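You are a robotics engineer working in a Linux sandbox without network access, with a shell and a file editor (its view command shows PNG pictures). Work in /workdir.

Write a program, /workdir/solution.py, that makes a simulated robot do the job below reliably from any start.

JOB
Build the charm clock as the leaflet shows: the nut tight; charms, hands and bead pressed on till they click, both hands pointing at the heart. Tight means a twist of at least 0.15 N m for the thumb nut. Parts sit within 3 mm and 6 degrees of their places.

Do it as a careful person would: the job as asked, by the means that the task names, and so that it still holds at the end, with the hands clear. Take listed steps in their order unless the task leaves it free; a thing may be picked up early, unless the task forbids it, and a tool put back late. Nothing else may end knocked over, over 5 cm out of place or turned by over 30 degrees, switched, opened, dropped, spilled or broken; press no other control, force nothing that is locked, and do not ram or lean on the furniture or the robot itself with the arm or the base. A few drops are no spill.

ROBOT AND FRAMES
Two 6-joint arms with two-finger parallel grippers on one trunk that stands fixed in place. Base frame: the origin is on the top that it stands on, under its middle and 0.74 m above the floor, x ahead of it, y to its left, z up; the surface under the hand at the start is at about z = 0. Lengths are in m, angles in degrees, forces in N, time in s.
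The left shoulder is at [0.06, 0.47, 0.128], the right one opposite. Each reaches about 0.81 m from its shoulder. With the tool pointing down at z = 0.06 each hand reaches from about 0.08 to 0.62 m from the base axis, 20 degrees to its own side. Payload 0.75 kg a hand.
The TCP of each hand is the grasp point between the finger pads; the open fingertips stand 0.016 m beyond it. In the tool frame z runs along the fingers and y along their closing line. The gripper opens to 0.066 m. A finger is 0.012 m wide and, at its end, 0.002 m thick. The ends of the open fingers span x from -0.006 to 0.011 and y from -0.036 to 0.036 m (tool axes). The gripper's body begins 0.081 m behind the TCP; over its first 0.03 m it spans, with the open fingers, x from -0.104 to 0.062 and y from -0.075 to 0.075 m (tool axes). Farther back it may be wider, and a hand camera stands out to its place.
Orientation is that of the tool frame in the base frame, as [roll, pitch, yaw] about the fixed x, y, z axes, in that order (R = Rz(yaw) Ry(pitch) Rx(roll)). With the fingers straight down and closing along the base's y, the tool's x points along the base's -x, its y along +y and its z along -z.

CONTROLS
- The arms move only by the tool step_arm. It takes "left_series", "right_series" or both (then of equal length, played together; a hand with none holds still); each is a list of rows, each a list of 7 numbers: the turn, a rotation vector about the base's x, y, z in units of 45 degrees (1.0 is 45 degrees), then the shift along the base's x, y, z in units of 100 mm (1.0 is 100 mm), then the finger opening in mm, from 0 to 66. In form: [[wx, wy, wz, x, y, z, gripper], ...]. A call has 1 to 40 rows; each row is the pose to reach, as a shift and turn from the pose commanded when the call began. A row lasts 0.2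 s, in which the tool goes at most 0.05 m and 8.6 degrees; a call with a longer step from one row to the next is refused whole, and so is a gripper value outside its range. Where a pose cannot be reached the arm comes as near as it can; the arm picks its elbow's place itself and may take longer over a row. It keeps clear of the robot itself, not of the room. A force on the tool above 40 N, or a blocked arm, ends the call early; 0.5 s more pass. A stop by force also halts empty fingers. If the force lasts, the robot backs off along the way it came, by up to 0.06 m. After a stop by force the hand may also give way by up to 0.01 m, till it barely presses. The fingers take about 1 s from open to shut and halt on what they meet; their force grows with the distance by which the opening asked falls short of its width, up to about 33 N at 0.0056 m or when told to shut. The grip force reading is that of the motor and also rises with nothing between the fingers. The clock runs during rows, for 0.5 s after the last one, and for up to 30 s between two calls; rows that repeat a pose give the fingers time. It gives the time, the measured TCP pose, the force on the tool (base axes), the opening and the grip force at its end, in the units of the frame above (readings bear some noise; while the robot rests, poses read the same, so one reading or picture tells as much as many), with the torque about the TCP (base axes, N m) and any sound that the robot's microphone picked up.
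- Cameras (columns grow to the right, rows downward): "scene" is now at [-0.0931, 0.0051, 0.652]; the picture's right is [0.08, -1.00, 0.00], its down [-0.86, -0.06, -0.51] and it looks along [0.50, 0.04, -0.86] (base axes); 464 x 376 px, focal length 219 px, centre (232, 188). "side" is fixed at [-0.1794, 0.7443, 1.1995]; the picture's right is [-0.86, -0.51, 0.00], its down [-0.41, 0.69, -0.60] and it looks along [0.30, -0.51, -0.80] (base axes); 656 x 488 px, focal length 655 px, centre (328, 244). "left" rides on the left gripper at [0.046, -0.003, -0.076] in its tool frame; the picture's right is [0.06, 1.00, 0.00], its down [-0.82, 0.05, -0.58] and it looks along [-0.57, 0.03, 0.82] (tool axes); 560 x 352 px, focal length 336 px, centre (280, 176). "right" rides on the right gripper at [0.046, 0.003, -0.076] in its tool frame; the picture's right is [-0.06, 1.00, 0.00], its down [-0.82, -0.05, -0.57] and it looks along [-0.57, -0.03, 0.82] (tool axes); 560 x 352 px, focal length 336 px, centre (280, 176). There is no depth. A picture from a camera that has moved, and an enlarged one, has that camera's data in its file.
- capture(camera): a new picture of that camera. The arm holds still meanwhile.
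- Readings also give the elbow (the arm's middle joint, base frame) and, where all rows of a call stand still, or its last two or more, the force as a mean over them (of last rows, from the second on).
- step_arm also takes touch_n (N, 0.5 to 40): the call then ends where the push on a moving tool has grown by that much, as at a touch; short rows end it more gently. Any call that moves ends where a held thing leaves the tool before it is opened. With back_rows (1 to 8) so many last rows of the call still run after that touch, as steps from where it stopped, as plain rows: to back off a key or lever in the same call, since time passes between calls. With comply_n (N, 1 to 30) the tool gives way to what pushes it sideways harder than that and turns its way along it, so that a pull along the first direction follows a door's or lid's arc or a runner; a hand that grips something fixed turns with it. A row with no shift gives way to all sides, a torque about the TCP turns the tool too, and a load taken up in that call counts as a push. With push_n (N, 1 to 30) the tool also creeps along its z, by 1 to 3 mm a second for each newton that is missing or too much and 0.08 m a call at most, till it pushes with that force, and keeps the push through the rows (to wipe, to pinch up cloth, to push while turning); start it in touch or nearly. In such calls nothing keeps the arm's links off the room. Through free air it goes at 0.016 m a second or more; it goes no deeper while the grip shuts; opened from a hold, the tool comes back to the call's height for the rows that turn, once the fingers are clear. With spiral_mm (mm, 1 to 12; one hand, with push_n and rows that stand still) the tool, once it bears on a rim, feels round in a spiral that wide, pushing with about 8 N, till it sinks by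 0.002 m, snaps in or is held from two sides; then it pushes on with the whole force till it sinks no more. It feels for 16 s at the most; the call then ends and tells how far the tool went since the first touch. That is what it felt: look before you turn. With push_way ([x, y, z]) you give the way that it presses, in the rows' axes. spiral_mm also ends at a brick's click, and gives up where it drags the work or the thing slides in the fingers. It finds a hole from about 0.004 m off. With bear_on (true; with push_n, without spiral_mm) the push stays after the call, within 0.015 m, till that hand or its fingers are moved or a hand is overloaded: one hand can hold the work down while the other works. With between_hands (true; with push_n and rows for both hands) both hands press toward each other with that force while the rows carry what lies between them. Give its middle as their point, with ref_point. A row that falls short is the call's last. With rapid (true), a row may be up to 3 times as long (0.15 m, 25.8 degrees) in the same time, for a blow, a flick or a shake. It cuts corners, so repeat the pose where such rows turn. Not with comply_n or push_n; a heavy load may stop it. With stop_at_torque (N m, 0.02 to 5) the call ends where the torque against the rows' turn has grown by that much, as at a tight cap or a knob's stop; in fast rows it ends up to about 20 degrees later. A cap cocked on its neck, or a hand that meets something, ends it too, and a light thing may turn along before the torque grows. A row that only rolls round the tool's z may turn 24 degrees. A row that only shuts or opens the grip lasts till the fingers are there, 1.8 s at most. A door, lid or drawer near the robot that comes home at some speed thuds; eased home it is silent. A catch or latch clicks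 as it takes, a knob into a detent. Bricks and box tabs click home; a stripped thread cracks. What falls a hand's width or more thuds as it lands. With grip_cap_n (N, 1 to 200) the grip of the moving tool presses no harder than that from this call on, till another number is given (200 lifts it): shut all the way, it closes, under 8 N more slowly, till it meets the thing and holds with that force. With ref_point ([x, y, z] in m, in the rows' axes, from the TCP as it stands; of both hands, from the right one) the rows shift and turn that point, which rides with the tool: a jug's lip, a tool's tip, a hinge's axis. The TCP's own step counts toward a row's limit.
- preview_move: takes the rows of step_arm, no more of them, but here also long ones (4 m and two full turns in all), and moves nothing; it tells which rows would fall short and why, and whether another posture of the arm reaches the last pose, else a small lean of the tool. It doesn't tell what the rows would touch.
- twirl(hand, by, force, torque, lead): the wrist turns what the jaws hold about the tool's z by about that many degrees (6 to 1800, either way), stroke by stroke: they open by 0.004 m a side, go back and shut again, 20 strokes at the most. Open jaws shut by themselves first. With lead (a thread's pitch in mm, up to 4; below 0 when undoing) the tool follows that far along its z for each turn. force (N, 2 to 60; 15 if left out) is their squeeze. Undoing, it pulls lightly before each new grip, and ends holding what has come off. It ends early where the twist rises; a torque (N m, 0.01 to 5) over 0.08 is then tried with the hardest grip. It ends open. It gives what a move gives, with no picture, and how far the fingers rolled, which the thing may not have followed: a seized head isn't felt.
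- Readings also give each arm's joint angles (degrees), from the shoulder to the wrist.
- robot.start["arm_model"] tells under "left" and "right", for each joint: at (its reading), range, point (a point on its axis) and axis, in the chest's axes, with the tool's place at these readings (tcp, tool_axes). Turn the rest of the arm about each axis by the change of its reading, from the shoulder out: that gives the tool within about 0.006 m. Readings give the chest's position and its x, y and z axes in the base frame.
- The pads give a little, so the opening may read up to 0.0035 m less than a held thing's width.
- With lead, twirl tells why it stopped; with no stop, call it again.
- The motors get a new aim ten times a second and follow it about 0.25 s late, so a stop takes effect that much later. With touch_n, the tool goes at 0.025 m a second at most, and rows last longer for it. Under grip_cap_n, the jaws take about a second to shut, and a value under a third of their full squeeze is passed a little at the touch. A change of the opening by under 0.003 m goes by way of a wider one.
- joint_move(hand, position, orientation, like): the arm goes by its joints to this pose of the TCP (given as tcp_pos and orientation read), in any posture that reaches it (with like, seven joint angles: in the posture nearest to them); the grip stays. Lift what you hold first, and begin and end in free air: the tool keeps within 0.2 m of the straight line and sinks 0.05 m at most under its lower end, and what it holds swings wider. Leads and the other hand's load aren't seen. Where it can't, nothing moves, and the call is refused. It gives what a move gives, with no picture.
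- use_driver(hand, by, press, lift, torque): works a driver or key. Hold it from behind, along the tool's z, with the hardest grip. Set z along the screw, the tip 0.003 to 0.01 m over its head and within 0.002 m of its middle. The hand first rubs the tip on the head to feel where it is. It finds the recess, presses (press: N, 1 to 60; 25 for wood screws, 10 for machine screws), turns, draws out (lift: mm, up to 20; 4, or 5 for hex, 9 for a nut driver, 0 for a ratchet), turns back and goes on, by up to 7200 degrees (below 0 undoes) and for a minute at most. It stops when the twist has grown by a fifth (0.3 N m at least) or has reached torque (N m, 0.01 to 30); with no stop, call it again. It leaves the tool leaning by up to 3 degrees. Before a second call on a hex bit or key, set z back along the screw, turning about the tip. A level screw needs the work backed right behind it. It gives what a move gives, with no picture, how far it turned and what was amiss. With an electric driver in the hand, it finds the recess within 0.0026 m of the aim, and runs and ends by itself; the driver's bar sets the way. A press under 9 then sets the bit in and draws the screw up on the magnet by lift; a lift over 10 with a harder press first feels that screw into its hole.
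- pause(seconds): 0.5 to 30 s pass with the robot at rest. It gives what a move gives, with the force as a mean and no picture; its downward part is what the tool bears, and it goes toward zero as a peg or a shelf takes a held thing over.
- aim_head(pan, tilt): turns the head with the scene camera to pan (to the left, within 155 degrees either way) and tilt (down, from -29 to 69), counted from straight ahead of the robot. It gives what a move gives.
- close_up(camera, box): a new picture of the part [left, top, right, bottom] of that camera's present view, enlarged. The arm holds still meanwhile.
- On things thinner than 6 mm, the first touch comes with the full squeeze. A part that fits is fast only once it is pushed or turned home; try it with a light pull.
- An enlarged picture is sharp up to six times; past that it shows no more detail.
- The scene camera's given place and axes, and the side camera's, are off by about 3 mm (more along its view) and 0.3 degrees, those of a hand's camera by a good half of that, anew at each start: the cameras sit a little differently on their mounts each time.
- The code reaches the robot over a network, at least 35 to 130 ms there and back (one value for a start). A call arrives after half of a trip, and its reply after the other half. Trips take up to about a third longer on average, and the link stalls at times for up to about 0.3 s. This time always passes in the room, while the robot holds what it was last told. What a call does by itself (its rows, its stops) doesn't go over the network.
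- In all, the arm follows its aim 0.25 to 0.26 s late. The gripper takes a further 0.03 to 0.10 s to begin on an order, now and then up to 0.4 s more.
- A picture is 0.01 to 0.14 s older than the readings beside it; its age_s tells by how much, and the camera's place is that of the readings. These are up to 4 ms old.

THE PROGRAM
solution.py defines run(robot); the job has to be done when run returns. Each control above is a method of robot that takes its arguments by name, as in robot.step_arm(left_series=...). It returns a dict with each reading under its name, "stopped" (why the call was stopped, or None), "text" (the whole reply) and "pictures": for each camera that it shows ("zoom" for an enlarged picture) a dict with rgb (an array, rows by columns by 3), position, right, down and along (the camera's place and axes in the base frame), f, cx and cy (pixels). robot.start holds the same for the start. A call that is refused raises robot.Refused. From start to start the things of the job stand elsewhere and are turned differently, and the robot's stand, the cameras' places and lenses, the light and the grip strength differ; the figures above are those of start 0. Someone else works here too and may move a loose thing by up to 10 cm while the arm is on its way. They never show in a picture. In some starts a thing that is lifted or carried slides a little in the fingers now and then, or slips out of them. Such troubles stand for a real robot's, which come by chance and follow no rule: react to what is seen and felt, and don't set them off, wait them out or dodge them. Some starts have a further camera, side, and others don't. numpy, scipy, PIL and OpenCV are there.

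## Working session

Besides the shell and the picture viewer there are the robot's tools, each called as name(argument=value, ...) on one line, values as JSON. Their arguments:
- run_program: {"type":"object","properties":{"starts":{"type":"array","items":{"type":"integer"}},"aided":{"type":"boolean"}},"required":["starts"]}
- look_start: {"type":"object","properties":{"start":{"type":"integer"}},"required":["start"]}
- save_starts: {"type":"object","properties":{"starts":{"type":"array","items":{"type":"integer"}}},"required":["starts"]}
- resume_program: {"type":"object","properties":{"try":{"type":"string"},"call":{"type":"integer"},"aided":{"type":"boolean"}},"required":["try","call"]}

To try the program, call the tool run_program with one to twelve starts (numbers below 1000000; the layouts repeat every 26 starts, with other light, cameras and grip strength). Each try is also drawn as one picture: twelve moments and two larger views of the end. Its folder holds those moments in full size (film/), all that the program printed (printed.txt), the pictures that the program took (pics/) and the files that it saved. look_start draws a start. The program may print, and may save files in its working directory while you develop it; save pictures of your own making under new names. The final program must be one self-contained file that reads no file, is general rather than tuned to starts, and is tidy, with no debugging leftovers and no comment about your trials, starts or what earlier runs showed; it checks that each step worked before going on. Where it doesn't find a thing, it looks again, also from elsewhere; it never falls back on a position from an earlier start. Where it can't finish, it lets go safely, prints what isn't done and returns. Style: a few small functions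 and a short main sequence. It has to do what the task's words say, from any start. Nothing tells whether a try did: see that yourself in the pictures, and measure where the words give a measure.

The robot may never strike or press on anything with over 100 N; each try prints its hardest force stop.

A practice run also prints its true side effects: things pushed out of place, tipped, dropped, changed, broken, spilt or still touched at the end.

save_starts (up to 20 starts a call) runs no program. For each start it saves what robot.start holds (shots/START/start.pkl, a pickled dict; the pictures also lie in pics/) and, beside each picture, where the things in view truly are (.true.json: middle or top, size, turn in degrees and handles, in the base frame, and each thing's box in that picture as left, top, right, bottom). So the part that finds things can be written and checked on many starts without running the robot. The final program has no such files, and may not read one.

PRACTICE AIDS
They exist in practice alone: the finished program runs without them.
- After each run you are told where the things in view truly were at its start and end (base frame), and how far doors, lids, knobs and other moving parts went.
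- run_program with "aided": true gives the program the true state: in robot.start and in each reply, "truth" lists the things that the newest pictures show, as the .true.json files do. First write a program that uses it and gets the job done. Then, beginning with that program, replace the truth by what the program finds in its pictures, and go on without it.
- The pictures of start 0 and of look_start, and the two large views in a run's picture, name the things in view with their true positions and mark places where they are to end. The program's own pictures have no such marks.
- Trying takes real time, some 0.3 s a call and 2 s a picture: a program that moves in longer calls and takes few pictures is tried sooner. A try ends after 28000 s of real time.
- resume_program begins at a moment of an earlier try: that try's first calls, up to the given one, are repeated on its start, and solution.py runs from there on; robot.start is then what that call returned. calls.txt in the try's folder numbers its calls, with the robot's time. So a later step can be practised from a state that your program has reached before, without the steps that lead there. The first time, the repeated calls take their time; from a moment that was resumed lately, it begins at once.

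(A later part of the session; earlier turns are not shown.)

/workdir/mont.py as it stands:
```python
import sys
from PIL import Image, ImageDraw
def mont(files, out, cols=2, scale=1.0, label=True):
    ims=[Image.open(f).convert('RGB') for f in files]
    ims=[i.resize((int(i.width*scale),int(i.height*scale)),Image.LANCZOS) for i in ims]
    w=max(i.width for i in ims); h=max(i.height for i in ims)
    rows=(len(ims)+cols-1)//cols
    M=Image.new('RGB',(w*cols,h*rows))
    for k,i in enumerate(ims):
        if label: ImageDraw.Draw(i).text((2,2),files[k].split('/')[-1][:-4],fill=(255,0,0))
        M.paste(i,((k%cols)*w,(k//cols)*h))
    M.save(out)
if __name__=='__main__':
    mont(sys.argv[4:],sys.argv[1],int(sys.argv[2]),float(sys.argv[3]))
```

run_program(starts=[312,315,320,321], aided=true)

```text
start 312: the program ran to its end; ended at 903 s after 842 calls; force stops 0; side effects: none; picture: runs/050_start312/film.png
truly, at the start (base frame, m): clock case middle [0.332, 0.007, 0.037], turned -88.0 degrees; clock dial middle [0.425, 0.399, 0.008], turned 109.0 degrees; thumb nut middle [0.11, 0.134, 0.005], turned 129.0 degrees; flower charm middle [0.274, -0.132, 0.006], turned -30.0 degrees; star charm middle [0.235, -0.249, 0.006], turned 113.0 degrees; flower charm middle [0.163, -0.308, 0.006], turned -154.0 degrees; heart charm middle [0.282, -0.312, 0.006], turned -57.0 degrees; flower charm middle [0.284, -0.189, 0.006], turned -45.0 degrees; flower charm middle [0.288, -0.255, 0.006], turned -20.0 degrees; star charm middle [0.364, -0.326, 0.006], turned 6.0 degrees; flower charm middle [0.29, -0.405, 0.006], turned 88.0 degrees; flower charm middle [0.344, -0.188, 0.006], turned -57.0 degrees; star charm middle [0.449, -0.269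, 0.006], turned -176.0 degrees; flower charm middle [0.461, -0.342, 0.006], turned -176.0 degrees; flower charm middle [0.525, -0.309, 0.006], turned 111.0 degrees; hour hand middle [0.168, 0.091, 0.005], turned 10.0 degrees
truly, at the end (base frame, m): clock case middle [0.324, 0.009, 0.037], turned -82.0 degrees; clock dial middle [0.324, 0.01, 0.032], turned -82.0 degrees; thumb nut middle [0.324, 0.009, 0.044], turned 139.0 degrees; flower charm middle [0.393, -0.018, 0.036], turned -10.0 degrees; star charm middle [0.333, -0.064, 0.036], turned -154.0 degrees; flower charm middle [0.163, -0.308, 0.006], turned -154.0 degrees; heart charm middle [0.397, 0.02, 0.036], turned -82.0 degrees; flower charm middle [0.284, -0.189, 0.006], turned -45.0 degrees; flower charm middle [0.288, -0.255, 0.006], turned -20.0 degrees; star charm middle [0.347, -0.158, 0.006], turned 20.0 degrees; flower charm middle [0.369, -0.048, 0.036], turned 134.0 degrees; flower charm middle [0.344, -0.188, 0.006], turned -57.0 degrees; star charm middle [0.449, -0.269, 0.006], turned -176.0 degrees; flower charm middle [0.461, -0.342, 0.006], turned -176.0 degrees; flower charm middle [0.525, -0.309, 0.006], turned 111.0 degrees; hour hand middle [0.343, 0.012, 0.055], turned -82.0 degrees
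heart at 12: the heart was 35 degrees askew
star at 3: the star was 8 degrees askew
star at 3: the star slipped out
star at 3: the star at 3 did not click
blue flower at 1: the blue flower was 26 degrees askew
hour hand: the hour hand was -11 degrees askew
minute hand: the minute hand was -8 degrees askew
The clock is built.

start 315: the program ran to its end; ended at 896 s after 847 calls; force stops 0; side effects: none; picture: runs/050_start315/film.png
truly, at the start (base frame, m): clock case middle [0.205, -0.023, 0.037], turned -88.0 degrees; clock dial middle [0.343, 0.289, 0.02], turned 6.0 degrees; thumb nut middle [0.111, 0.172, 0.005], turned -151.0 degrees; flower charm middle [0.178, -0.199, 0.006], turned -17.0 degrees; star charm middle [0.18, -0.258, 0.006], turned -157.0 degrees; flower charm middle [0.099, -0.242, 0.006], turned 112.0 degrees; heart charm middle [0.172, -0.396, 0.006], turned 118.0 degrees; flower charm middle [0.255, -0.183, 0.006], turned 55.0 degrees; flower charm middle [0.261, -0.25, 0.006], turned -23.0 degrees; star charm middle [0.235, -0.31, 0.006], turned 84.0 degrees; flower charm middle [0.254, -0.367, 0.006], turned -180.0 degrees; flower charm middle [0.398, -0.172, 0.006], turned 125.0 degrees; star charm middle [0.316, -0.249, 0.006], turned 166.0 degrees; flower charm middle [0.396, -0.307, 0.006], turned -155.0 degrees; flower charm middle [0.299, -0.331, 0.006], turned -85.0 degrees; hour hand middle [0.17, 0.193, 0.005], turned -8.0 degrees
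truly, at the end (base frame, m): clock case middle [0.198, -0.012, 0.037], turned -86.0 degrees; clock dial middle [0.198, -0.011, 0.032], turned -87.0 degrees; thumb nut middle [0.198, -0.012, 0.044], turned -154.0 degrees; flower charm middle [0.265, -0.044, 0.036], turned -15.0 degrees; star charm middle [0.084, -0.197, 0.006], turned -64.0 degrees; flower charm middle [0.099, -0.242, 0.006], turned 112.0 degrees; heart charm middle [0.272, -0.007, 0.036], turned -86.0 degrees; flower charm middle [0.255, -0.183, 0.006], turned 55.0 degrees; flower charm middle [0.261, -0.25, 0.006], turned -23.0 degrees; star charm middle [0.201, -0.084, 0.036], turned 130.0 degrees; flower charm middle [0.238, -0.073, 0.036], turned -159.0 degrees; flower charm middle [0.398, -0.172, 0.006], turned 125.0 degrees; star charm middle [0.316, -0.249, 0.006], turned 166.0 degrees; flower charm middle [0.396, -0.307, 0.006], turned -155.0 degrees; flower charm middle [0.299, -0.331, 0.006], turned -85.0 degrees; hour hand middle [0.217, -0.011, 0.055], turned -88.0 degrees
heart at 12: the heart was 20 degrees askew
star at 3: the star was -20 degrees askew
star at 3: the star slipped out
blue flower at 1: the blue flower was 25 degrees askew
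hour hand: the hour hand was 11 degrees askew
hour hand: the hour hand has turned between the fingers
minute hand: the minute hand was 7 degrees askew
The clock is built.

start 320: the program ran to its end; ended at 943 s after 889 calls; force stops 0; side effects: none; picture: runs/050_start320/film.png
truly, at the start (base frame, m): clock case middle [0.437, 0.002, 0.037], turned 5.0 degrees; clock dial middle [0.218, 0.298, 0.013], turned 74.0 degrees; thumb nut middle [0.199, 0.062, 0.005], turned -160.0 degrees; flower charm middle [0.245, -0.024, 0.006], turned 64.0 degrees; star charm middle [0.202, -0.201, 0.006], turned -127.0 degrees; flower charm middle [0.286, -0.367, 0.006], turned -139.0 degrees; heart charm middle [0.19, -0.425, 0.006], turned -133.0 degrees; flower charm middle [0.279, -0.155, 0.006], turned 90.0 degrees; flower charm middle [0.368, -0.147, 0.006], turned -13.0 degrees; star charm middle [0.292, -0.272, 0.006], turned 24.0 degrees; flower charm middle [0.387, -0.387, 0.006], turned -96.0 degrees; flower charm middle [0.31, -0.206, 0.006], turned -109.0 degrees; star charm middle [0.504, -0.171, 0.006], turned 151.0 degrees; flower charm middle [0.416, -0.281, 0.006], turned -164.0 degrees; flower charm middle [0.351, -0.264, 0.006], turned 0.0 degrees; minute hand middle [0.317, 0.229, 0.004], turned -10.0 degrees
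truly, at the end (base frame, m): clock case middle [0.403, 0.041, 0.037], turned 2.0 degrees; clock dial middle [0.403, 0.042, 0.032], turned 3.0 degrees; thumb nut middle [0.403, 0.041, 0.044], turned -155.0 degrees; flower charm middle [0.438, 0.108, 0.036], turned 2.0 degrees; star charm middle [0.477, 0.044, 0.036], turned -69.0 degrees; flower charm middle [0.334, -0.069, 0.006], turned 82.0 degrees; heart charm middle [0.399, 0.116, 0.036], turned 4.0 degrees; flower charm middle [0.464, 0.082, 0.036], turned 146.0 degrees; flower charm middle [0.368, -0.147, 0.006], turned -13.0 degrees; star charm middle [0.292, -0.272, 0.006], turned 24.0 degrees; flower charm middle [0.387, -0.387, 0.006], turned -96.0 degrees; flower charm middle [0.31, -0.206, 0.006], turned -109.0 degrees; star charm middle [0.504, -0.171, 0.006], turned 151.0 degrees; flower charm middle [0.416, -0.281, 0.006], turned -164.0 degrees; flower charm middle [0.351, -0.264, 0.006], turned 0.0 degrees; hour hand middle [0.402, 0.06, 0.055], turned 2.0 degrees
heart at 12: the heart was 34 degrees askew
heart at 12: the heart is not where it was
star at 3: the star was -20 degrees askew
star at 3: the arm was stopped
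star at 3: the clock is not where it was
blue flower at 1: the blue flower was 22 degrees askew
pink flower at 2: the pink flower slipped out
hour hand: the hour hand was 10 degrees askew
minute hand: the minute hand slipped out
The clock is built.

start 321: the program ran to its end; ended at 756 s after 727 calls; force stops 0; side effects: none; picture: runs/050_start321/film.png
truly, at the start (base frame, m): clock case middle [0.342, -0.05, 0.037], turned -93.0 degrees; clock dial middle [0.378, 0.291, 0.014], turned 19.0 degrees; thumb nut middle [0.512, 0.085, 0.005], turned -152.0 degrees; flower charm middle [0.164, -0.123, 0.006], turned 92.0 degrees; star charm middle [0.223, -0.195, 0.006], turned -120.0 degrees; flower charm middle [0.146, -0.236, 0.006], turned -169.0 degrees; heart charm middle [0.199, -0.442, 0.006], turned -4.0 degrees; flower charm middle [0.406, -0.224, 0.006], turned -56.0 degrees; flower charm middle [0.334, -0.22, 0.006], turned -29.0 degrees; star charm middle [0.321, -0.323, 0.006], turned 121.0 degrees; flower charm middle [0.394, -0.369, 0.006], turned 85.0 degrees; flower charm middle [0.484, -0.196, 0.006], turned 146.0 degrees; star charm middle [0.508, -0.285, 0.006], turned 131.0 degrees; flower charm middle [0.417, -0.292, 0.006], turned -61.0 degrees; flower charm middle [0.477, -0.384, 0.006], turned 145.0 degrees; hour hand middle [0.222, 0.161, 0.005], turned -23.0 degrees
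truly, at the end (base frame, m): clock case middle [0.334, -0.061, 0.037], turned -93.0 degrees; clock dial middle [0.334, -0.061, 0.032], turned -94.0 degrees; thumb nut middle [0.334, -0.061, 0.044], turned 180.0 degrees; flower charm middle [0.397, -0.101, 0.036], turned 50.0 degrees; star charm middle [0.328, -0.135, 0.036], turned -166.0 degrees; flower charm middle [0.146, -0.236, 0.006], turned -169.0 degrees; heart charm middle [0.408, -0.066, 0.036], turned -94.0 degrees; flower charm middle [0.406, -0.224, 0.006], turned -56.0 degrees; flower charm middle [0.334, -0.22, 0.006], turned -29.0 degrees; star charm middle [0.321, -0.323, 0.006], turned 121.0 degrees; flower charm middle [0.367, -0.127, 0.036], turned 122.0 degrees; flower charm middle [0.484, -0.196, 0.006], turned 146.0 degrees; star charm middle [0.508, -0.285, 0.006], turned 131.0 degrees; flower charm middle [0.417, -0.292, 0.006], turned -61.0 degrees; flower charm middle [0.477, -0.384, 0.006], turned 145.0 degrees; hour hand middle [0.353, -0.059, 0.055], turned -84.0 degrees
heart at 12: the heart was -8 degrees askew
star at 3: the star was -9 degrees askew
blue flower at 1: the blue flower was 8 degrees askew
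hour hand: the hour hand was 9 degrees askew
minute hand: the minute hand was 6 degrees askew
The clock is built.
```

```bash
cd /workdir && for s in 312 315 320 321; do echo "=== $s"; grep -E "ASKEW|AIMED|TWIST|!! (press_fit|take_stock)|EVENT|SPIRAL" runs/050_start$s/out.txt | cut -c1-110 | sed 's/stopped in row//; s/the commanded.*//' ; done
```

```text
=== 312
[209|229s] ASKEW heart 35
[225|243s] TWIST heart
[237|254s] EVENT pop None
[237|254s] TWISTED True
[237|254s] !! press_fit the heart was 35 degrees askew
[282|307s] ASKEW heart 0
[298|322s] AIMED heart 1.7 share 0.99 aim 0.2 true [-1]
[309|332s] ASKEW star 8
[326|347s] TWIST star
[336|355s] EVENT pop None
[336|355s] TWISTED True
[336|355s] !! press_fit the star was 8 degrees askew
[337|358s] EVENT None  11 (right hand): the held thing left the tool; 
[337|358s] !! take_stock the star slipped out
[370|390s] ASKEW star 0
[378|414s] SPIRAL None 
[392|440s] SPIRAL None 
[406|466s] SPIRAL None 
[408|468s] !! press_fit the star at 3 did not click
[453|515s] ASKEW star 0
[469|528s] AIMED star 0.1 share 0.99 aim 0.1 true [0]
[481|537s] ASKEW blue flower 25
[490|549s] SPIRAL snap  it sank and bears again, or is held from two sides; the com
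[495|552s] TWIST blue flower
[505|560s] EVENT pop None
[505|560s] TWISTED True
[505|560s] !! press_fit the blue flower was 26 degrees askew
[550|611s] ASKEW blue flower 0
[565|624s] AIMED blue flower 0.1 share 0.98 aim 0.5 true [-1]
[576|634s] ASKEW pink flower 0
[590|646s] AIMED pink flower -0.3 share 0.97 aim -0.0 true [-1]
[601|659s] ASKEW hour hand -10
[623|678s] TWIST hour hand
[640|691s] EVENT pop None
[640|691s] TWISTED True
[640|691s] !! press_fit the hour hand was -11 degrees askew
[682|746s] ASKEW hour hand 0
[706|766s] AIMED hour hand 0.1 share 0.97 aim 0.1 true [0]
[717|779s] ASKEW minute hand -8
[728|795s] SPIRAL snap it sank and bears again, or is held from two sides; the comm
[733|798s] TWIST minute hand
[742|806s] EVENT pop None
[742|806s] TWISTED True
[742|806s] !! press_fit the minute hand was -8 degrees askew
[781|848s] ASKEW minute hand 0
[800|865s] AIMED minute hand 0.0 share 0.76 aim 0.3 true []
[821|884s] ASKEW bead 0
=== 315
[224|237s] ASKEW heart 20
[242|255s] TWIST heart
[251|262s] EVENT pop None
[251|262s] TWISTED True
[251|262s] !! press_fit the heart was 20 degrees askew
[294|311s] ASKEW heart 0
[311|329s] AIMED heart 2.0 share 0.97 aim 0.9 true [-1]
[322|338s] ASKEW star -20
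[338|351s] TWIST star
[348|360s] EVENT pop None
[348|360s] TWISTED True
[348|360s] !! press_fit the star was -20 degrees askew
[389|406s] ASKEW star 0
[391|411s] EVENT None  16 (right hand): the held thing left the tool; 
[391|411s] !! press_fit the star slipped out
[426|451s] ASKEW star 0
[441|464s] AIMED star 0.2 share 0.96 aim 0.0 true [-1]
[453|475s] ASKEW blue flower 25
[468|487s] TWIST blue flower
[477|494s] EVENT pop None
[477|494s] TWISTED True
[477|494s] !! press_fit the blue flower was 25 degrees askew
[519|542s] ASKEW blue flower 0
[535|556s] AIMED blue flower -0.4 share 0.96 aim 0.1 true [-1]
[546|566s] ASKEW pink flower 0
[560|578s] AIMED pink flower -0.1 share 0.92 aim -0.1 true [-1]
[571|590s] ASKEW hour hand 10
[591|608s] TWIST hour hand
[602|617s] EVENT pop None
[602|617s] TWISTED True
[602|617s] !! press_fit the hour hand was 11 degrees askew
[641|666s] ASKEW hour hand 0
[643|672s] !! press_fit the hour hand has turned between the fingers
[682|720s] ASKEW hour hand 0
[704|740s] AIMED hour hand -1.8 share 0.91 aim -1.0 true [-3]
[716|756s] ASKEW minute hand 8
[736|774s] TWIST minute hand
[748|785s] EVENT pop None
[748|785s] TWISTED True
[748|785s] !! press_fit the minute hand was 7 degrees askew
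[785|830s] ASKEW minute hand 0
[804|846s] AIMED minute hand -0.2 share 0.77 aim -0.1 true []
[822|866s] ASKEW bead 0
[840|886s] SPIRAL snap  it sank and bears again, or is held from two sides; the com
=== 320
[259|268s] ASKEW heart 35
[274|291s] SPIRAL snap it sank and bears again, or is held from two sides; the comm
[280|295s] TWIST heart
[288|301s] EVENT pop None
[288|301s] TWISTED True
[288|301s] !! press_fit the heart was 34 degrees askew
[319|339s] !! press_fit the heart is not where it was
[349|377s] ASKEW heart 0
[365|391s] AIMED heart -0.5 share 0.98 aim 0.1 true [2]
[377|404s] ASKEW star -20
[398|423s] TWIST star
[405|428s] EVENT pop None
[406|429s] TWISTED True
[406|429s] !! press_fit the star was -20 degrees askew
[408|436s] EVENT pop None
[408|436s] !! take_stock the arm was stopped
[455|485s] ASKEW star 0
[457|487s] !! press_fit the clock is not where it was
[501|546s] ASKEW star 0
[515|561s] SPIRAL snap it sank and bears again, or is held from two sides; the comm
[520|564s] AIMED star 0.5 share 0.94 aim -0.3 true [1]
[531|574s] ASKEW blue flower 25
[543|590s] SPIRAL snap it sank and bears again, or is held from two sides; the comm
[549|594s] TWIST blue flower
[560|602s] EVENT pop None
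[560|602s] TWISTED True
[560|602s] !! press_fit the blue flower was 22 degrees askew
[602|658s] ASKEW blue flower 0
[618|672s] AIMED blue flower -0.8 share 0.92 aim -0.4 true [0]
[632|689s] EVENT None  19 (right hand): the held thing left the tool; 
[632|689s] !! press_fit the pink flower slipped out
[665|727s] ASKEW pink flower 0
[682|742s] AIMED pink flower -0.6 share 0.99 aim -0.2 true [1]
[693|753s] ASKEW hour hand 10
[716|773s] TWIST hour hand
[727|782s] EVENT pop None
[727|782s] TWISTED True
[727|782s] !! press_fit the hour hand was 10 degrees askew
[768|828s] ASKEW hour hand 0
[789|847s] AIMED hour hand -0.9 share 0.87 aim -0.4 true [0]
[800|856s] ASKEW minute hand 8
[801|859s] EVENT None  12 (left hand): the held thing left the tool; 
[801|859s] !! press_fit the minute hand slipped out
[829|889s] ASKEW minute hand 0
[847|905s] AIMED minute hand -0.2 share 0.94 aim -0.0 true []
[861|919s] ASKEW bead 0
=== 321
[218|236s] ASKEW heart -8
[234|252s] TWIST heart
[246|262s] EVENT pop None
[246|262s] TWISTED True
[246|262s] !! press_fit the heart was -8 degrees askew
[291|316s] ASKEW heart 0
[306|330s] AIMED heart -1.1 share 0.95 aim -1.1 true [-1]
[317|341s] ASKEW star -8
[333|356s] TWIST star
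[343|364s] EVENT pop None
[343|364s] TWISTED True
[343|364s] !! press_fit the star was -9 degrees askew
[387|415s] ASKEW star 0
[403|428s] AIMED star -0.6 share 0.95 aim 0.5 true [-1]
[415|441s] ASKEW blue flower 8
[431|456s] TWIST blue flower
[439|462s] EVENT pop None
[439|462s] TWISTED True
[439|462s] !! press_fit the blue flower was 8 degrees askew
[481|512s] ASKEW blue flower 0
[497|527s] AIMED blue flower -0.0 share 0.96 aim -0.6 true [-1]
[508|538s] ASKEW pink flower 0
[524|552s] AIMED pink flower 0.1 share 0.98 aim -0.1 true [-1]
[535|564s] ASKEW hour hand 10
[557|584s] TWIST hour hand
[571|596s] TWISTED False
[571|596s] !! press_fit the hour hand was 9 degrees askew
[597|617s] ASKEW minute hand 8
[615|634s] TWIST minute hand
[631|648s] EVENT pop None
[631|648s] TWISTED True
[631|648s] !! press_fit the minute hand was 6 degrees askew
[669|695s] ASKEW minute hand 0
[690|714s] AIMED minute hand -1.3 share 0.91 aim -0.6 true []
[708|733s] ASKEW bead 0
[721|749s] SPIRAL snap  it sank and bears again, or is held from two sides; the com
```

```bash
cd /workdir && r(){ echo "== $1"; awk -F'[[|]' -v a=$2 -v b=$3 '$2>=a && $2<=b' runs/050_start$1/out.txt | grep -v preview | cut -c1-140; }; r 321 563 573; r 312 333 378; r 320 403 409; r 320 455 457; r 321 626 631;  r 312 634 640
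```

```text
== 321
[563|589s]    l cmd[ 0.1 -0.2 -1.7]0° got[ 0.2 -0.4 -0.4] z71.5 F[-0.3 -1.0  2.0] Tz0.02 w21.2 
[564|589s]  sight hour hand [327.4 -64.6  49.7] y15.5 t3.9 d [-0.0  0.6 -0.2] share 0.85
[565|590s]    l cmd[0.0 0.0 0.0]0° got[-0.3  0.7 -0.4] z71.3 F[-2.2  4.6  2.6] Tz-0.01 w14.0 
[566|591s]    l cmd[-0.0  0.3  2.0]9° got[ 0.6 -0.2  0.5] z71.8 F[ 0.6 -2.4  7.5] Tz0.23 w14.4 
[567|592s]    l cmd[-0.1  0.2  2.0]9° got[0.9 0.0 0.9] z72.7 F[ 2.8 -4.5  7.6] Tz0.23 w14.7 
[568|594s]    l cmd[-0.1  0.0  2.0]9° got[0.9 0.1 0.8] z73.5 F[ 2.9 -4.2  6.3] Tz0.15 w15.0 
[569|594s]    l cmd[-0.1 -0.1  2.0]9° got[0.2 0.3 0.8] z74.3 F[ 2.8 -4.7  5.5] Tz0.04 w14.8 
[570|596s]    l cmd[-0.0 -0.1  2.0]9° got[0.5 0.6 1.2] z75.5 F[ 2.0 -2.6  5.9] Tz0.11 w14.5 
[571|596s]    l cmd[ 0.1 -0.2  2.0]9° got[0.6 1.1 0.9] z76.4 F[ 1.9 -1.7  5.3] Tz0.29 w14.4 
[571|596s] TWISTED False
[571|596s] !! check_aim the hour hand was 9 degrees askew
[571|596s] !! press_fit the hour hand was 9 degrees askew
[571|596s] TAKE_STOCK clicks 5 done 6
[572|597s]    l cmd[0.0 0.0 4.7]0° got[-0.2  0.1  0.1] z76.5 F[ 1.6 -2.7 -0.6] Tz0.26 w14.4 
[573|598s]    l cmd[0.0 0.0 0.0]0° got[-3.9  0.6 -0.3] z76.2 F[-0.3 -0.7 -0.5] Tz0.01 w21.4 
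[573|598s]  release roll 4.8
== 312
[333|352s]  sight star [338.9 -61.4  33.1] y90.4 t0.8 d [0.2 0.2 0.5] share 0.95
[334|353s]    r cmd[0.0 0.0 0.0]0° got[ 0.5 -0.3 -0.0] z49.4 F[1.6 1.9 4.8] Tz-0.02 w24.3 
[335|354s]    r cmd[ 0.4 -0.1  2.0]9° got[ 0.2 -0.8 -0.1] z49.3 F[0.3 0.3 2.8] Tz0.41 w24.8 
[336|355s] EVENT pop None
[336|355s]    r cmd[ 0.2 -0.1  2.0]9° got[-0.7 -1.5  0.1] z49.4 F[0.8 0.6 0.6] Tz-0.03 w24.9 pop
[336|355s] TWISTED True
[336|355s] !! check_aim the star was 8 degrees askew
[336|355s] !! press_fit the star was 8 degrees askew
[336|355s] TAKE_STOCK clicks 1 done 3
[337|358s] EVENT None stopped in row 11 (right hand): the held thing left the tool; the commanded pose is now the measured one
[337|358s]    r cmd[  -8.7 -408.7  230.6]73° got[  -1.7 -112.3   86.4] z135.8 F[-1.8 -1.3 -0.4] Tz-0.03 w0.0 stopped in row 11 (right hand):
[337|358s] !! park the star slipped out
[337|358s] !! find_clock the star slipped out
[337|358s] !! take_stock the star slipped out
[337|358s] TAKE_STOCK clicks 1 done 3
[338|359s]    r cmd[0.0 0.0 0.0]0° got[0.9 0.8 0.1] z135.9 F[-2.9 -2.0 -1.4] Tz0.00 w17.3 
[338|359s]  release roll 4.4
[339|360s]    r cmd[ 0.0  0.0 40.0]0° got[ 0.9  0.9 30.4] z166.3 F[ 0.5  0.3 -1.6] Tz-0.01 w17.3 
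[340|362s]    r cmd[  -8.8 -298.1  113.7]52° got[  -6.8 -295.9  119.3] z285.6 F[ 0.8  0.8 -1.2] Tz0.01 w17.3 
[342|362s] find_clock [326.1   5.2   0.0] y7.7 t0.0 leaflet [535.0 -40.0   0.0] y-2.0 t0.0
[343|362s] STEP star at 3 real 543s
[353|362s] survey {'star': [[234, -251]], 'blue flower': [[275, -134]], 'pink flower': [[290, -409]], 'hour hand': [[170, 72]], 'minute hand
[354|375s]    r cmd[ -92.6  166.7 -230.6]96° got[ -94.5  164.6 -220.4] z65.2 F[-0.2 -0.6  1.6] Tz0.01 w65.6 
[357|379s]    r cmd[-53.9  46.5  -9.9]90° got[-52.1  47.5  -9.4] z55.5 F[ 0.1 -0.5  1.7] Tz0.07 w65.6 
[359|379s]  lies 0.91 [ 234.1 -246.8    1.2] y57.9 t0.4
[359|379s] INSPECT star [ 234.1 -246.8    0.1] y57.9 t0.4 [('star charm', 113.0, 0)]
[361|379s] PICK star right cost 0.5 at [ 234.1 -246.8    0.1] y57.9 t0.0 heading -50 tilt 0 spin 72
[362|384s]    r cmd[47.8 12.7  0.1]57° got[45.5 14.7  1.8] z56.4 F[-0.2  0.0  2.6] Tz0.06 w40.5 
[363|384s]  sight star [ 232.4 -247.6    1.7] y58.5 t1.0 d [-1.7 -0.8  1.6] share 0.97
[364|386s]    r cmd[  4.2  -7.8 -16.3]1° got[  4.2  -7.8 -17.2] z39.0 F[ 0.5 -0.2  1.6] Tz-0.02 w40.5 
[365|386s]  sight star [ 232.9 -247.4    1.8] y58.3 t1.2 d [0.5 0.2 0.1] share 0.98
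[366|387s]    r cmd[  0.3  -0.2 -15.7]0° got[ -0.0  -1.9 -16.4] z22.3 F[ 0.7 -0.1  0.2] Tz-0.05 w40.5 
[367|388s]    r cmd[ 0.3  1.8 -1.9]0° got[-0.3  0.1 -3.0] z19.3 F[-0.4 -1.0  1.0] Tz-0.02 w40.5 
[368|388s]    r cmd[0.6 1.7 0.0]0° got[-0.3 -0.5 -1.2] z18.1 F[-1.7 -2.4  0.3] Tz-0.05 w40.5 
[369|388s]  sight star [ 232.9 -247.1    2.0] y58.0 t1.1 d [0.1 0.3 0.2] share 0.97
[370|390s]    r cmd[0.0 0.0 0.0]0° got[1.0 1.1 0.1] z18.2 F[-0.2 -1.3 -0.3] Tz-0.02 w24.3 
[370|390s] ASKEW star 0
[371|393s]    r cmd[104.6 180.7  77.8]21° got[106.1 176.6  74.3] z92.5 F[-2.4 -2.9 -1.2] Tz0.01 w24.4 
[372|393s]  held star [ 2.9 -2.2 16.7] d [-1.0 -0.8  0.6] [ 0.4 -0.1 -1.9] share 0.86 
[372|393s]  clock [325.3   8.5   3.9] y7.6 t0.0 d [-0.8  3.3  3.9] lean [-3.4  1.0  0.0] share 0.92
[373|394s]    r cmd[ -3.5   7.5 -26.5]2° got[ -4.0  10.4 -22.3] z70.4 F[0.9 0.1 0.6] Tz0.03 w24.5 
[374|395s]    r cmd[ 0.5 -2.8 -6.5]0° got[-0.6 -1.0 -6.6] z63.8 F[1.0 0.9 2.0] Tz0.02 w24.5 
[375|396s]    r cmd[ 1.1 -1.8 -2.2]0° got[ 0.1 -1.6 -2.7] z61.1 F[0.8 0.9 1.4] Tz-0.01 w24.5 
[376|396s]  held star [ 3.1 -2.1 16.4] d [ 0.3  0.1 -0.2] [-0.1  0.1  0.3] share 0.93 
[376|396s]  follow [325.8   8.8   3.7] y7.6 t0.0 d [ 0.6  0.3 -0.2] share 0.99
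[376|396s]  lower from [  1.7  -0.4 -10.7] [-0.3  0.2 -0.1]
[377|397s]    r cmd[ 1.0 -0.3 -3.5]0° got[ 0.6  0.2 -0.1] z60.8 F[-1.8 -1.4  8.7] Tz0.05 w24.5 
[377|397s]  lowered to [  1.1  -0.6 -10.7] [-0.6  0.3 -0.0] F9
[378|414s] SPIRAL None 
[378|414s]  lower from [ -1.6  -4.3 -10.8] [-1.1  0.4  0.3]
== 320
[403|427s]    r cmd[ 0.9  0.1 -3.5]0° got[ 0.1  0.2 -4.1] z52.9 F[ 0.0 -0.9  1.1] Tz0.00 w34.6 
[404|427s]  sight star [474.7  50.4  32.9] y8.0 t0.5 d [-0.6  0.4  0.0] share 0.97
[405|428s] EVENT pop None
[405|428s]    r cmd[0.0 0.0 0.0]0° got[ 0.6  0.6 -0.4] z52.3 F[-3.6 -5.5  1.0] Tz0.03 w25.1 pop
[406|429s]    r cmd[ 0.2 -0.6  2.0]9° got[1.1 0.1 0.4] z52.7 F[1.6 2.2 7.4] Tz-0.25 w24.6 snap
[406|429s] TWISTED True
[406|429s] !! check_aim the star was -20 degrees askew
[406|429s] !! press_fit the star was -20 degrees askew
[406|429s] TAKE_STOCK clicks 2 done 3
[407|430s]    r cmd[0.0 0.0 6.2]0° got[-0.2 -0.4  0.1] z52.8 F[1.0 1.2 1.2] Tz-0.22 w24.6 
[408|436s] EVENT pop None
[408|436s]    r cmd[-141.9 -518.9  227.2]58° got[-138.9 -517.2  233.7] z286.5 F[ 0.2 -0.2 -1.5] Tz0.03 w24.9 pop
[408|436s] !! park the arm was stopped
[408|436s] !! find_clock the arm was stopped
[408|436s] !! take_stock the arm was stopped
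[408|436s] TAKE_STOCK clicks 1 done 3
== 320
[455|485s]    l cmd[0.0 0.0 0.0]0° got[-0.0  0.0  0.1] z23.0 F[-0.4  2.7  0.1] Tz-0.01 w24.7 
[455|485s] ASKEW star 0
[456|487s]    l cmd[273.2 244.6  78.3]66° got[ 0.3 -2.3 62.8] z85.8 F[-0.2  2.5  0.5] Tz0.00 w24.5 row 3 (row 3: the arm is stretched; short
[457|487s]  held star [ 6.4 -1.9 21.0] d [-0.3 -0.5  0.4] [0.9 0.5 0.9] share 0.95 
[457|487s]  match 0.00
[457|487s]  match 0.00
[457|487s] !! see_clock the clock is not where it was
[457|487s] !! press_fit the clock is not where it was
[457|487s] TAKE_STOCK clicks 1 done 3
== 321
[626|643s]    l cmd[0.0 0.3 2.0]9° got[0.9 0.1 0.9] z78.9 F[ 1.8 -4.6  3.9] Tz0.33 w14.4 
[627|644s]    l cmd[0.0 0.1 2.0]9° got[0.1 0.5 1.0] z79.9 F[ 1.3 -5.7  2.9] Tz0.24 w14.5 
[628|645s]    l cmd[0.1 0.1 2.0]9° got[-0.3  1.1  1.1] z81.0 F[ 2.3 -3.0 -1.1] Tz0.16 w15.1 
[629|646s]    l cmd[0.3 0.1 2.0]9° got[0.7 0.7 1.4] z82.4 F[ 0.6 -2.0  2.0] Tz0.16 w15.1 
[630|647s]    l cmd[0.4 0.0 2.0]9° got[1.0 0.5 1.3] z83.7 F[ 1.6 -1.6  2.2] Tz0.14 w14.2 
[631|648s] EVENT pop None
[631|648s]    l cmd[ 0.5 -0.2  2.0]9° got[0.4 0.3 1.4] z85.1 F[ 0.4 -1.1  0.4] Tz0.03 w14.1 pop
[631|648s] TWISTED True
[631|648s] !! check_aim the minute hand was 6 degrees askew
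[631|648s] !! press_fit the minute hand was 6 degrees askew
[631|648s] TAKE_STOCK clicks 5 done 7
== 312
[634|686s]    l cmd[10.0  0.6 -3.9]0° got[ 7.6 -1.1  5.9] z79.9 F[-2.6  3.5 -1.0] Tz0.01 w21.7 
[635|687s]    l cmd[ 2.4  1.7 -8.1]0° got[4.6 0.2 0.0] z79.9 F[-0.3 -0.5  1.9] Tz-0.01 w21.7 
[636|688s]    l cmd[-2.2  1.5 -8.1]0° got[ -1.4   3.1 -12.2] z67.7 F[ 1.7 -1.5  1.1] Tz-0.01 w21.7 
[637|688s]  sight hour hand [327.2   8.2  53.2] y-5.4 t0.9 d [ 1.2 -0.1  1.7] share 0.82
[638|689s]    l cmd[0.0 0.0 0.0]0° got[-0.4 -0.6 -0.4] z67.4 F[0.5 0.2 3.6] Tz0.01 w14.9 
[639|690s]    l cmd[-0.2 -0.6  2.0]9° got[-0.6 -0.7  0.0] z67.4 F[-0.4 -0.3 -1.0] Tz-0.05 w14.8 
[640|691s] EVENT pop None
[640|691s]    l cmd[-0.1 -0.7  2.0]9° got[-1.0  0.7  0.0] z67.4 F[-1.1  1.2 -1.3] Tz-0.02 w14.4 pop
[640|691s] TWISTED True
[640|691s] !! check_aim the hour hand was -11 degrees askew
[640|691s] !! press_fit the hour hand was -11 degrees askew
[640|691s] TAKE_STOCK clicks 4 done 6
```

```bash
cd /workdir/runs/050_start312 && awk -F'[[|]' '$2>=408 && $2<=453' out.txt | grep -v "preview\|cmd" | cut -c1-150 | head -20; ls ov | awk -F. '$1>=333 && $1<=378' | tr '\n' ' '; python3 ../../mont.py /workdir/m.png 3 0.7 ov/0333.jpg ov/0342.jpg ov/0343.jpg ov/0372.jpg ov/0376.jpg
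```

```text
[408|468s]  lowered to [-2.1  6.3 -9.0] [-1.9  1.5  0.8] F15
[408|468s] !! press_fit the star at 3 did not click
[408|468s] TAKE_STOCK clicks 1 done 3
[413|474s] find_clock [326.1   4.9   0.0] y7.7 t0.0 leaflet [535.0 -40.0   0.0] y-2.0 t0.0
[423|474s] survey {'blue flower': [[275, -134]], 'pink flower': [[284, -191]], 'hour hand': [[170, 72]], 'minute hand': [[146, 239]], 'bead': [[476, -
[423|474s] SET_DOWN star [ 225.0 -225.0   -0.0] y180.0 t0.0
[424|485s]  lower from [  3.2   1.2 -28.5] [-1.3  0.4 -0.2]
[432|492s]  lowered to [-0.3 -0.3 -1.9] [-1.4  0.5 -0.2] F10
[434|493s]  release roll 13.4
[437|497s] TILTED star charm [0.347, -0.158, 0.006] 180
[437|497s] INPLACE? star at 3
[437|497s] STEP star at 3 real 779s
[443|506s]  lies 0.93 [ 226.4 -224.3    1.4] y36.2 t0.6
[443|506s] INSPECT star [ 226.4 -224.3    0.2] y36.2 t0.6 [('star charm', -125.0, 0)]
[445|506s] PICK star right cost 0.5 at [ 226.4 -224.3    0.2] y36.2 t0.0 heading 72 tilt 0 spin 0
[447|511s]  sight star [ 225.4 -224.4    1.6] y36.6 t0.1 d [-1.0 -0.0  1.4] share 0.94
[449|512s]  sight star [ 225.2 -224.6    2.3] y36.3 t0.3 d [-0.2 -0.3  0.7] share 0.98
[452|514s]  sight star [ 225.5 -224.3    2.2] y36.7 t0.9 d [ 0.3  0.3 -0.1] share 0.98
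[453|515s] ASKEW star 0
0333.jpg 0342.jpg 0343.jpg 0350.jpg 0351.jpg 0352.jpg 0353.jpg 0355.jpg 0358.jpg 0359.jpg 0363.jpg 0365.jpg 0369.jpg 0372.jpg 0376.jpg 
```

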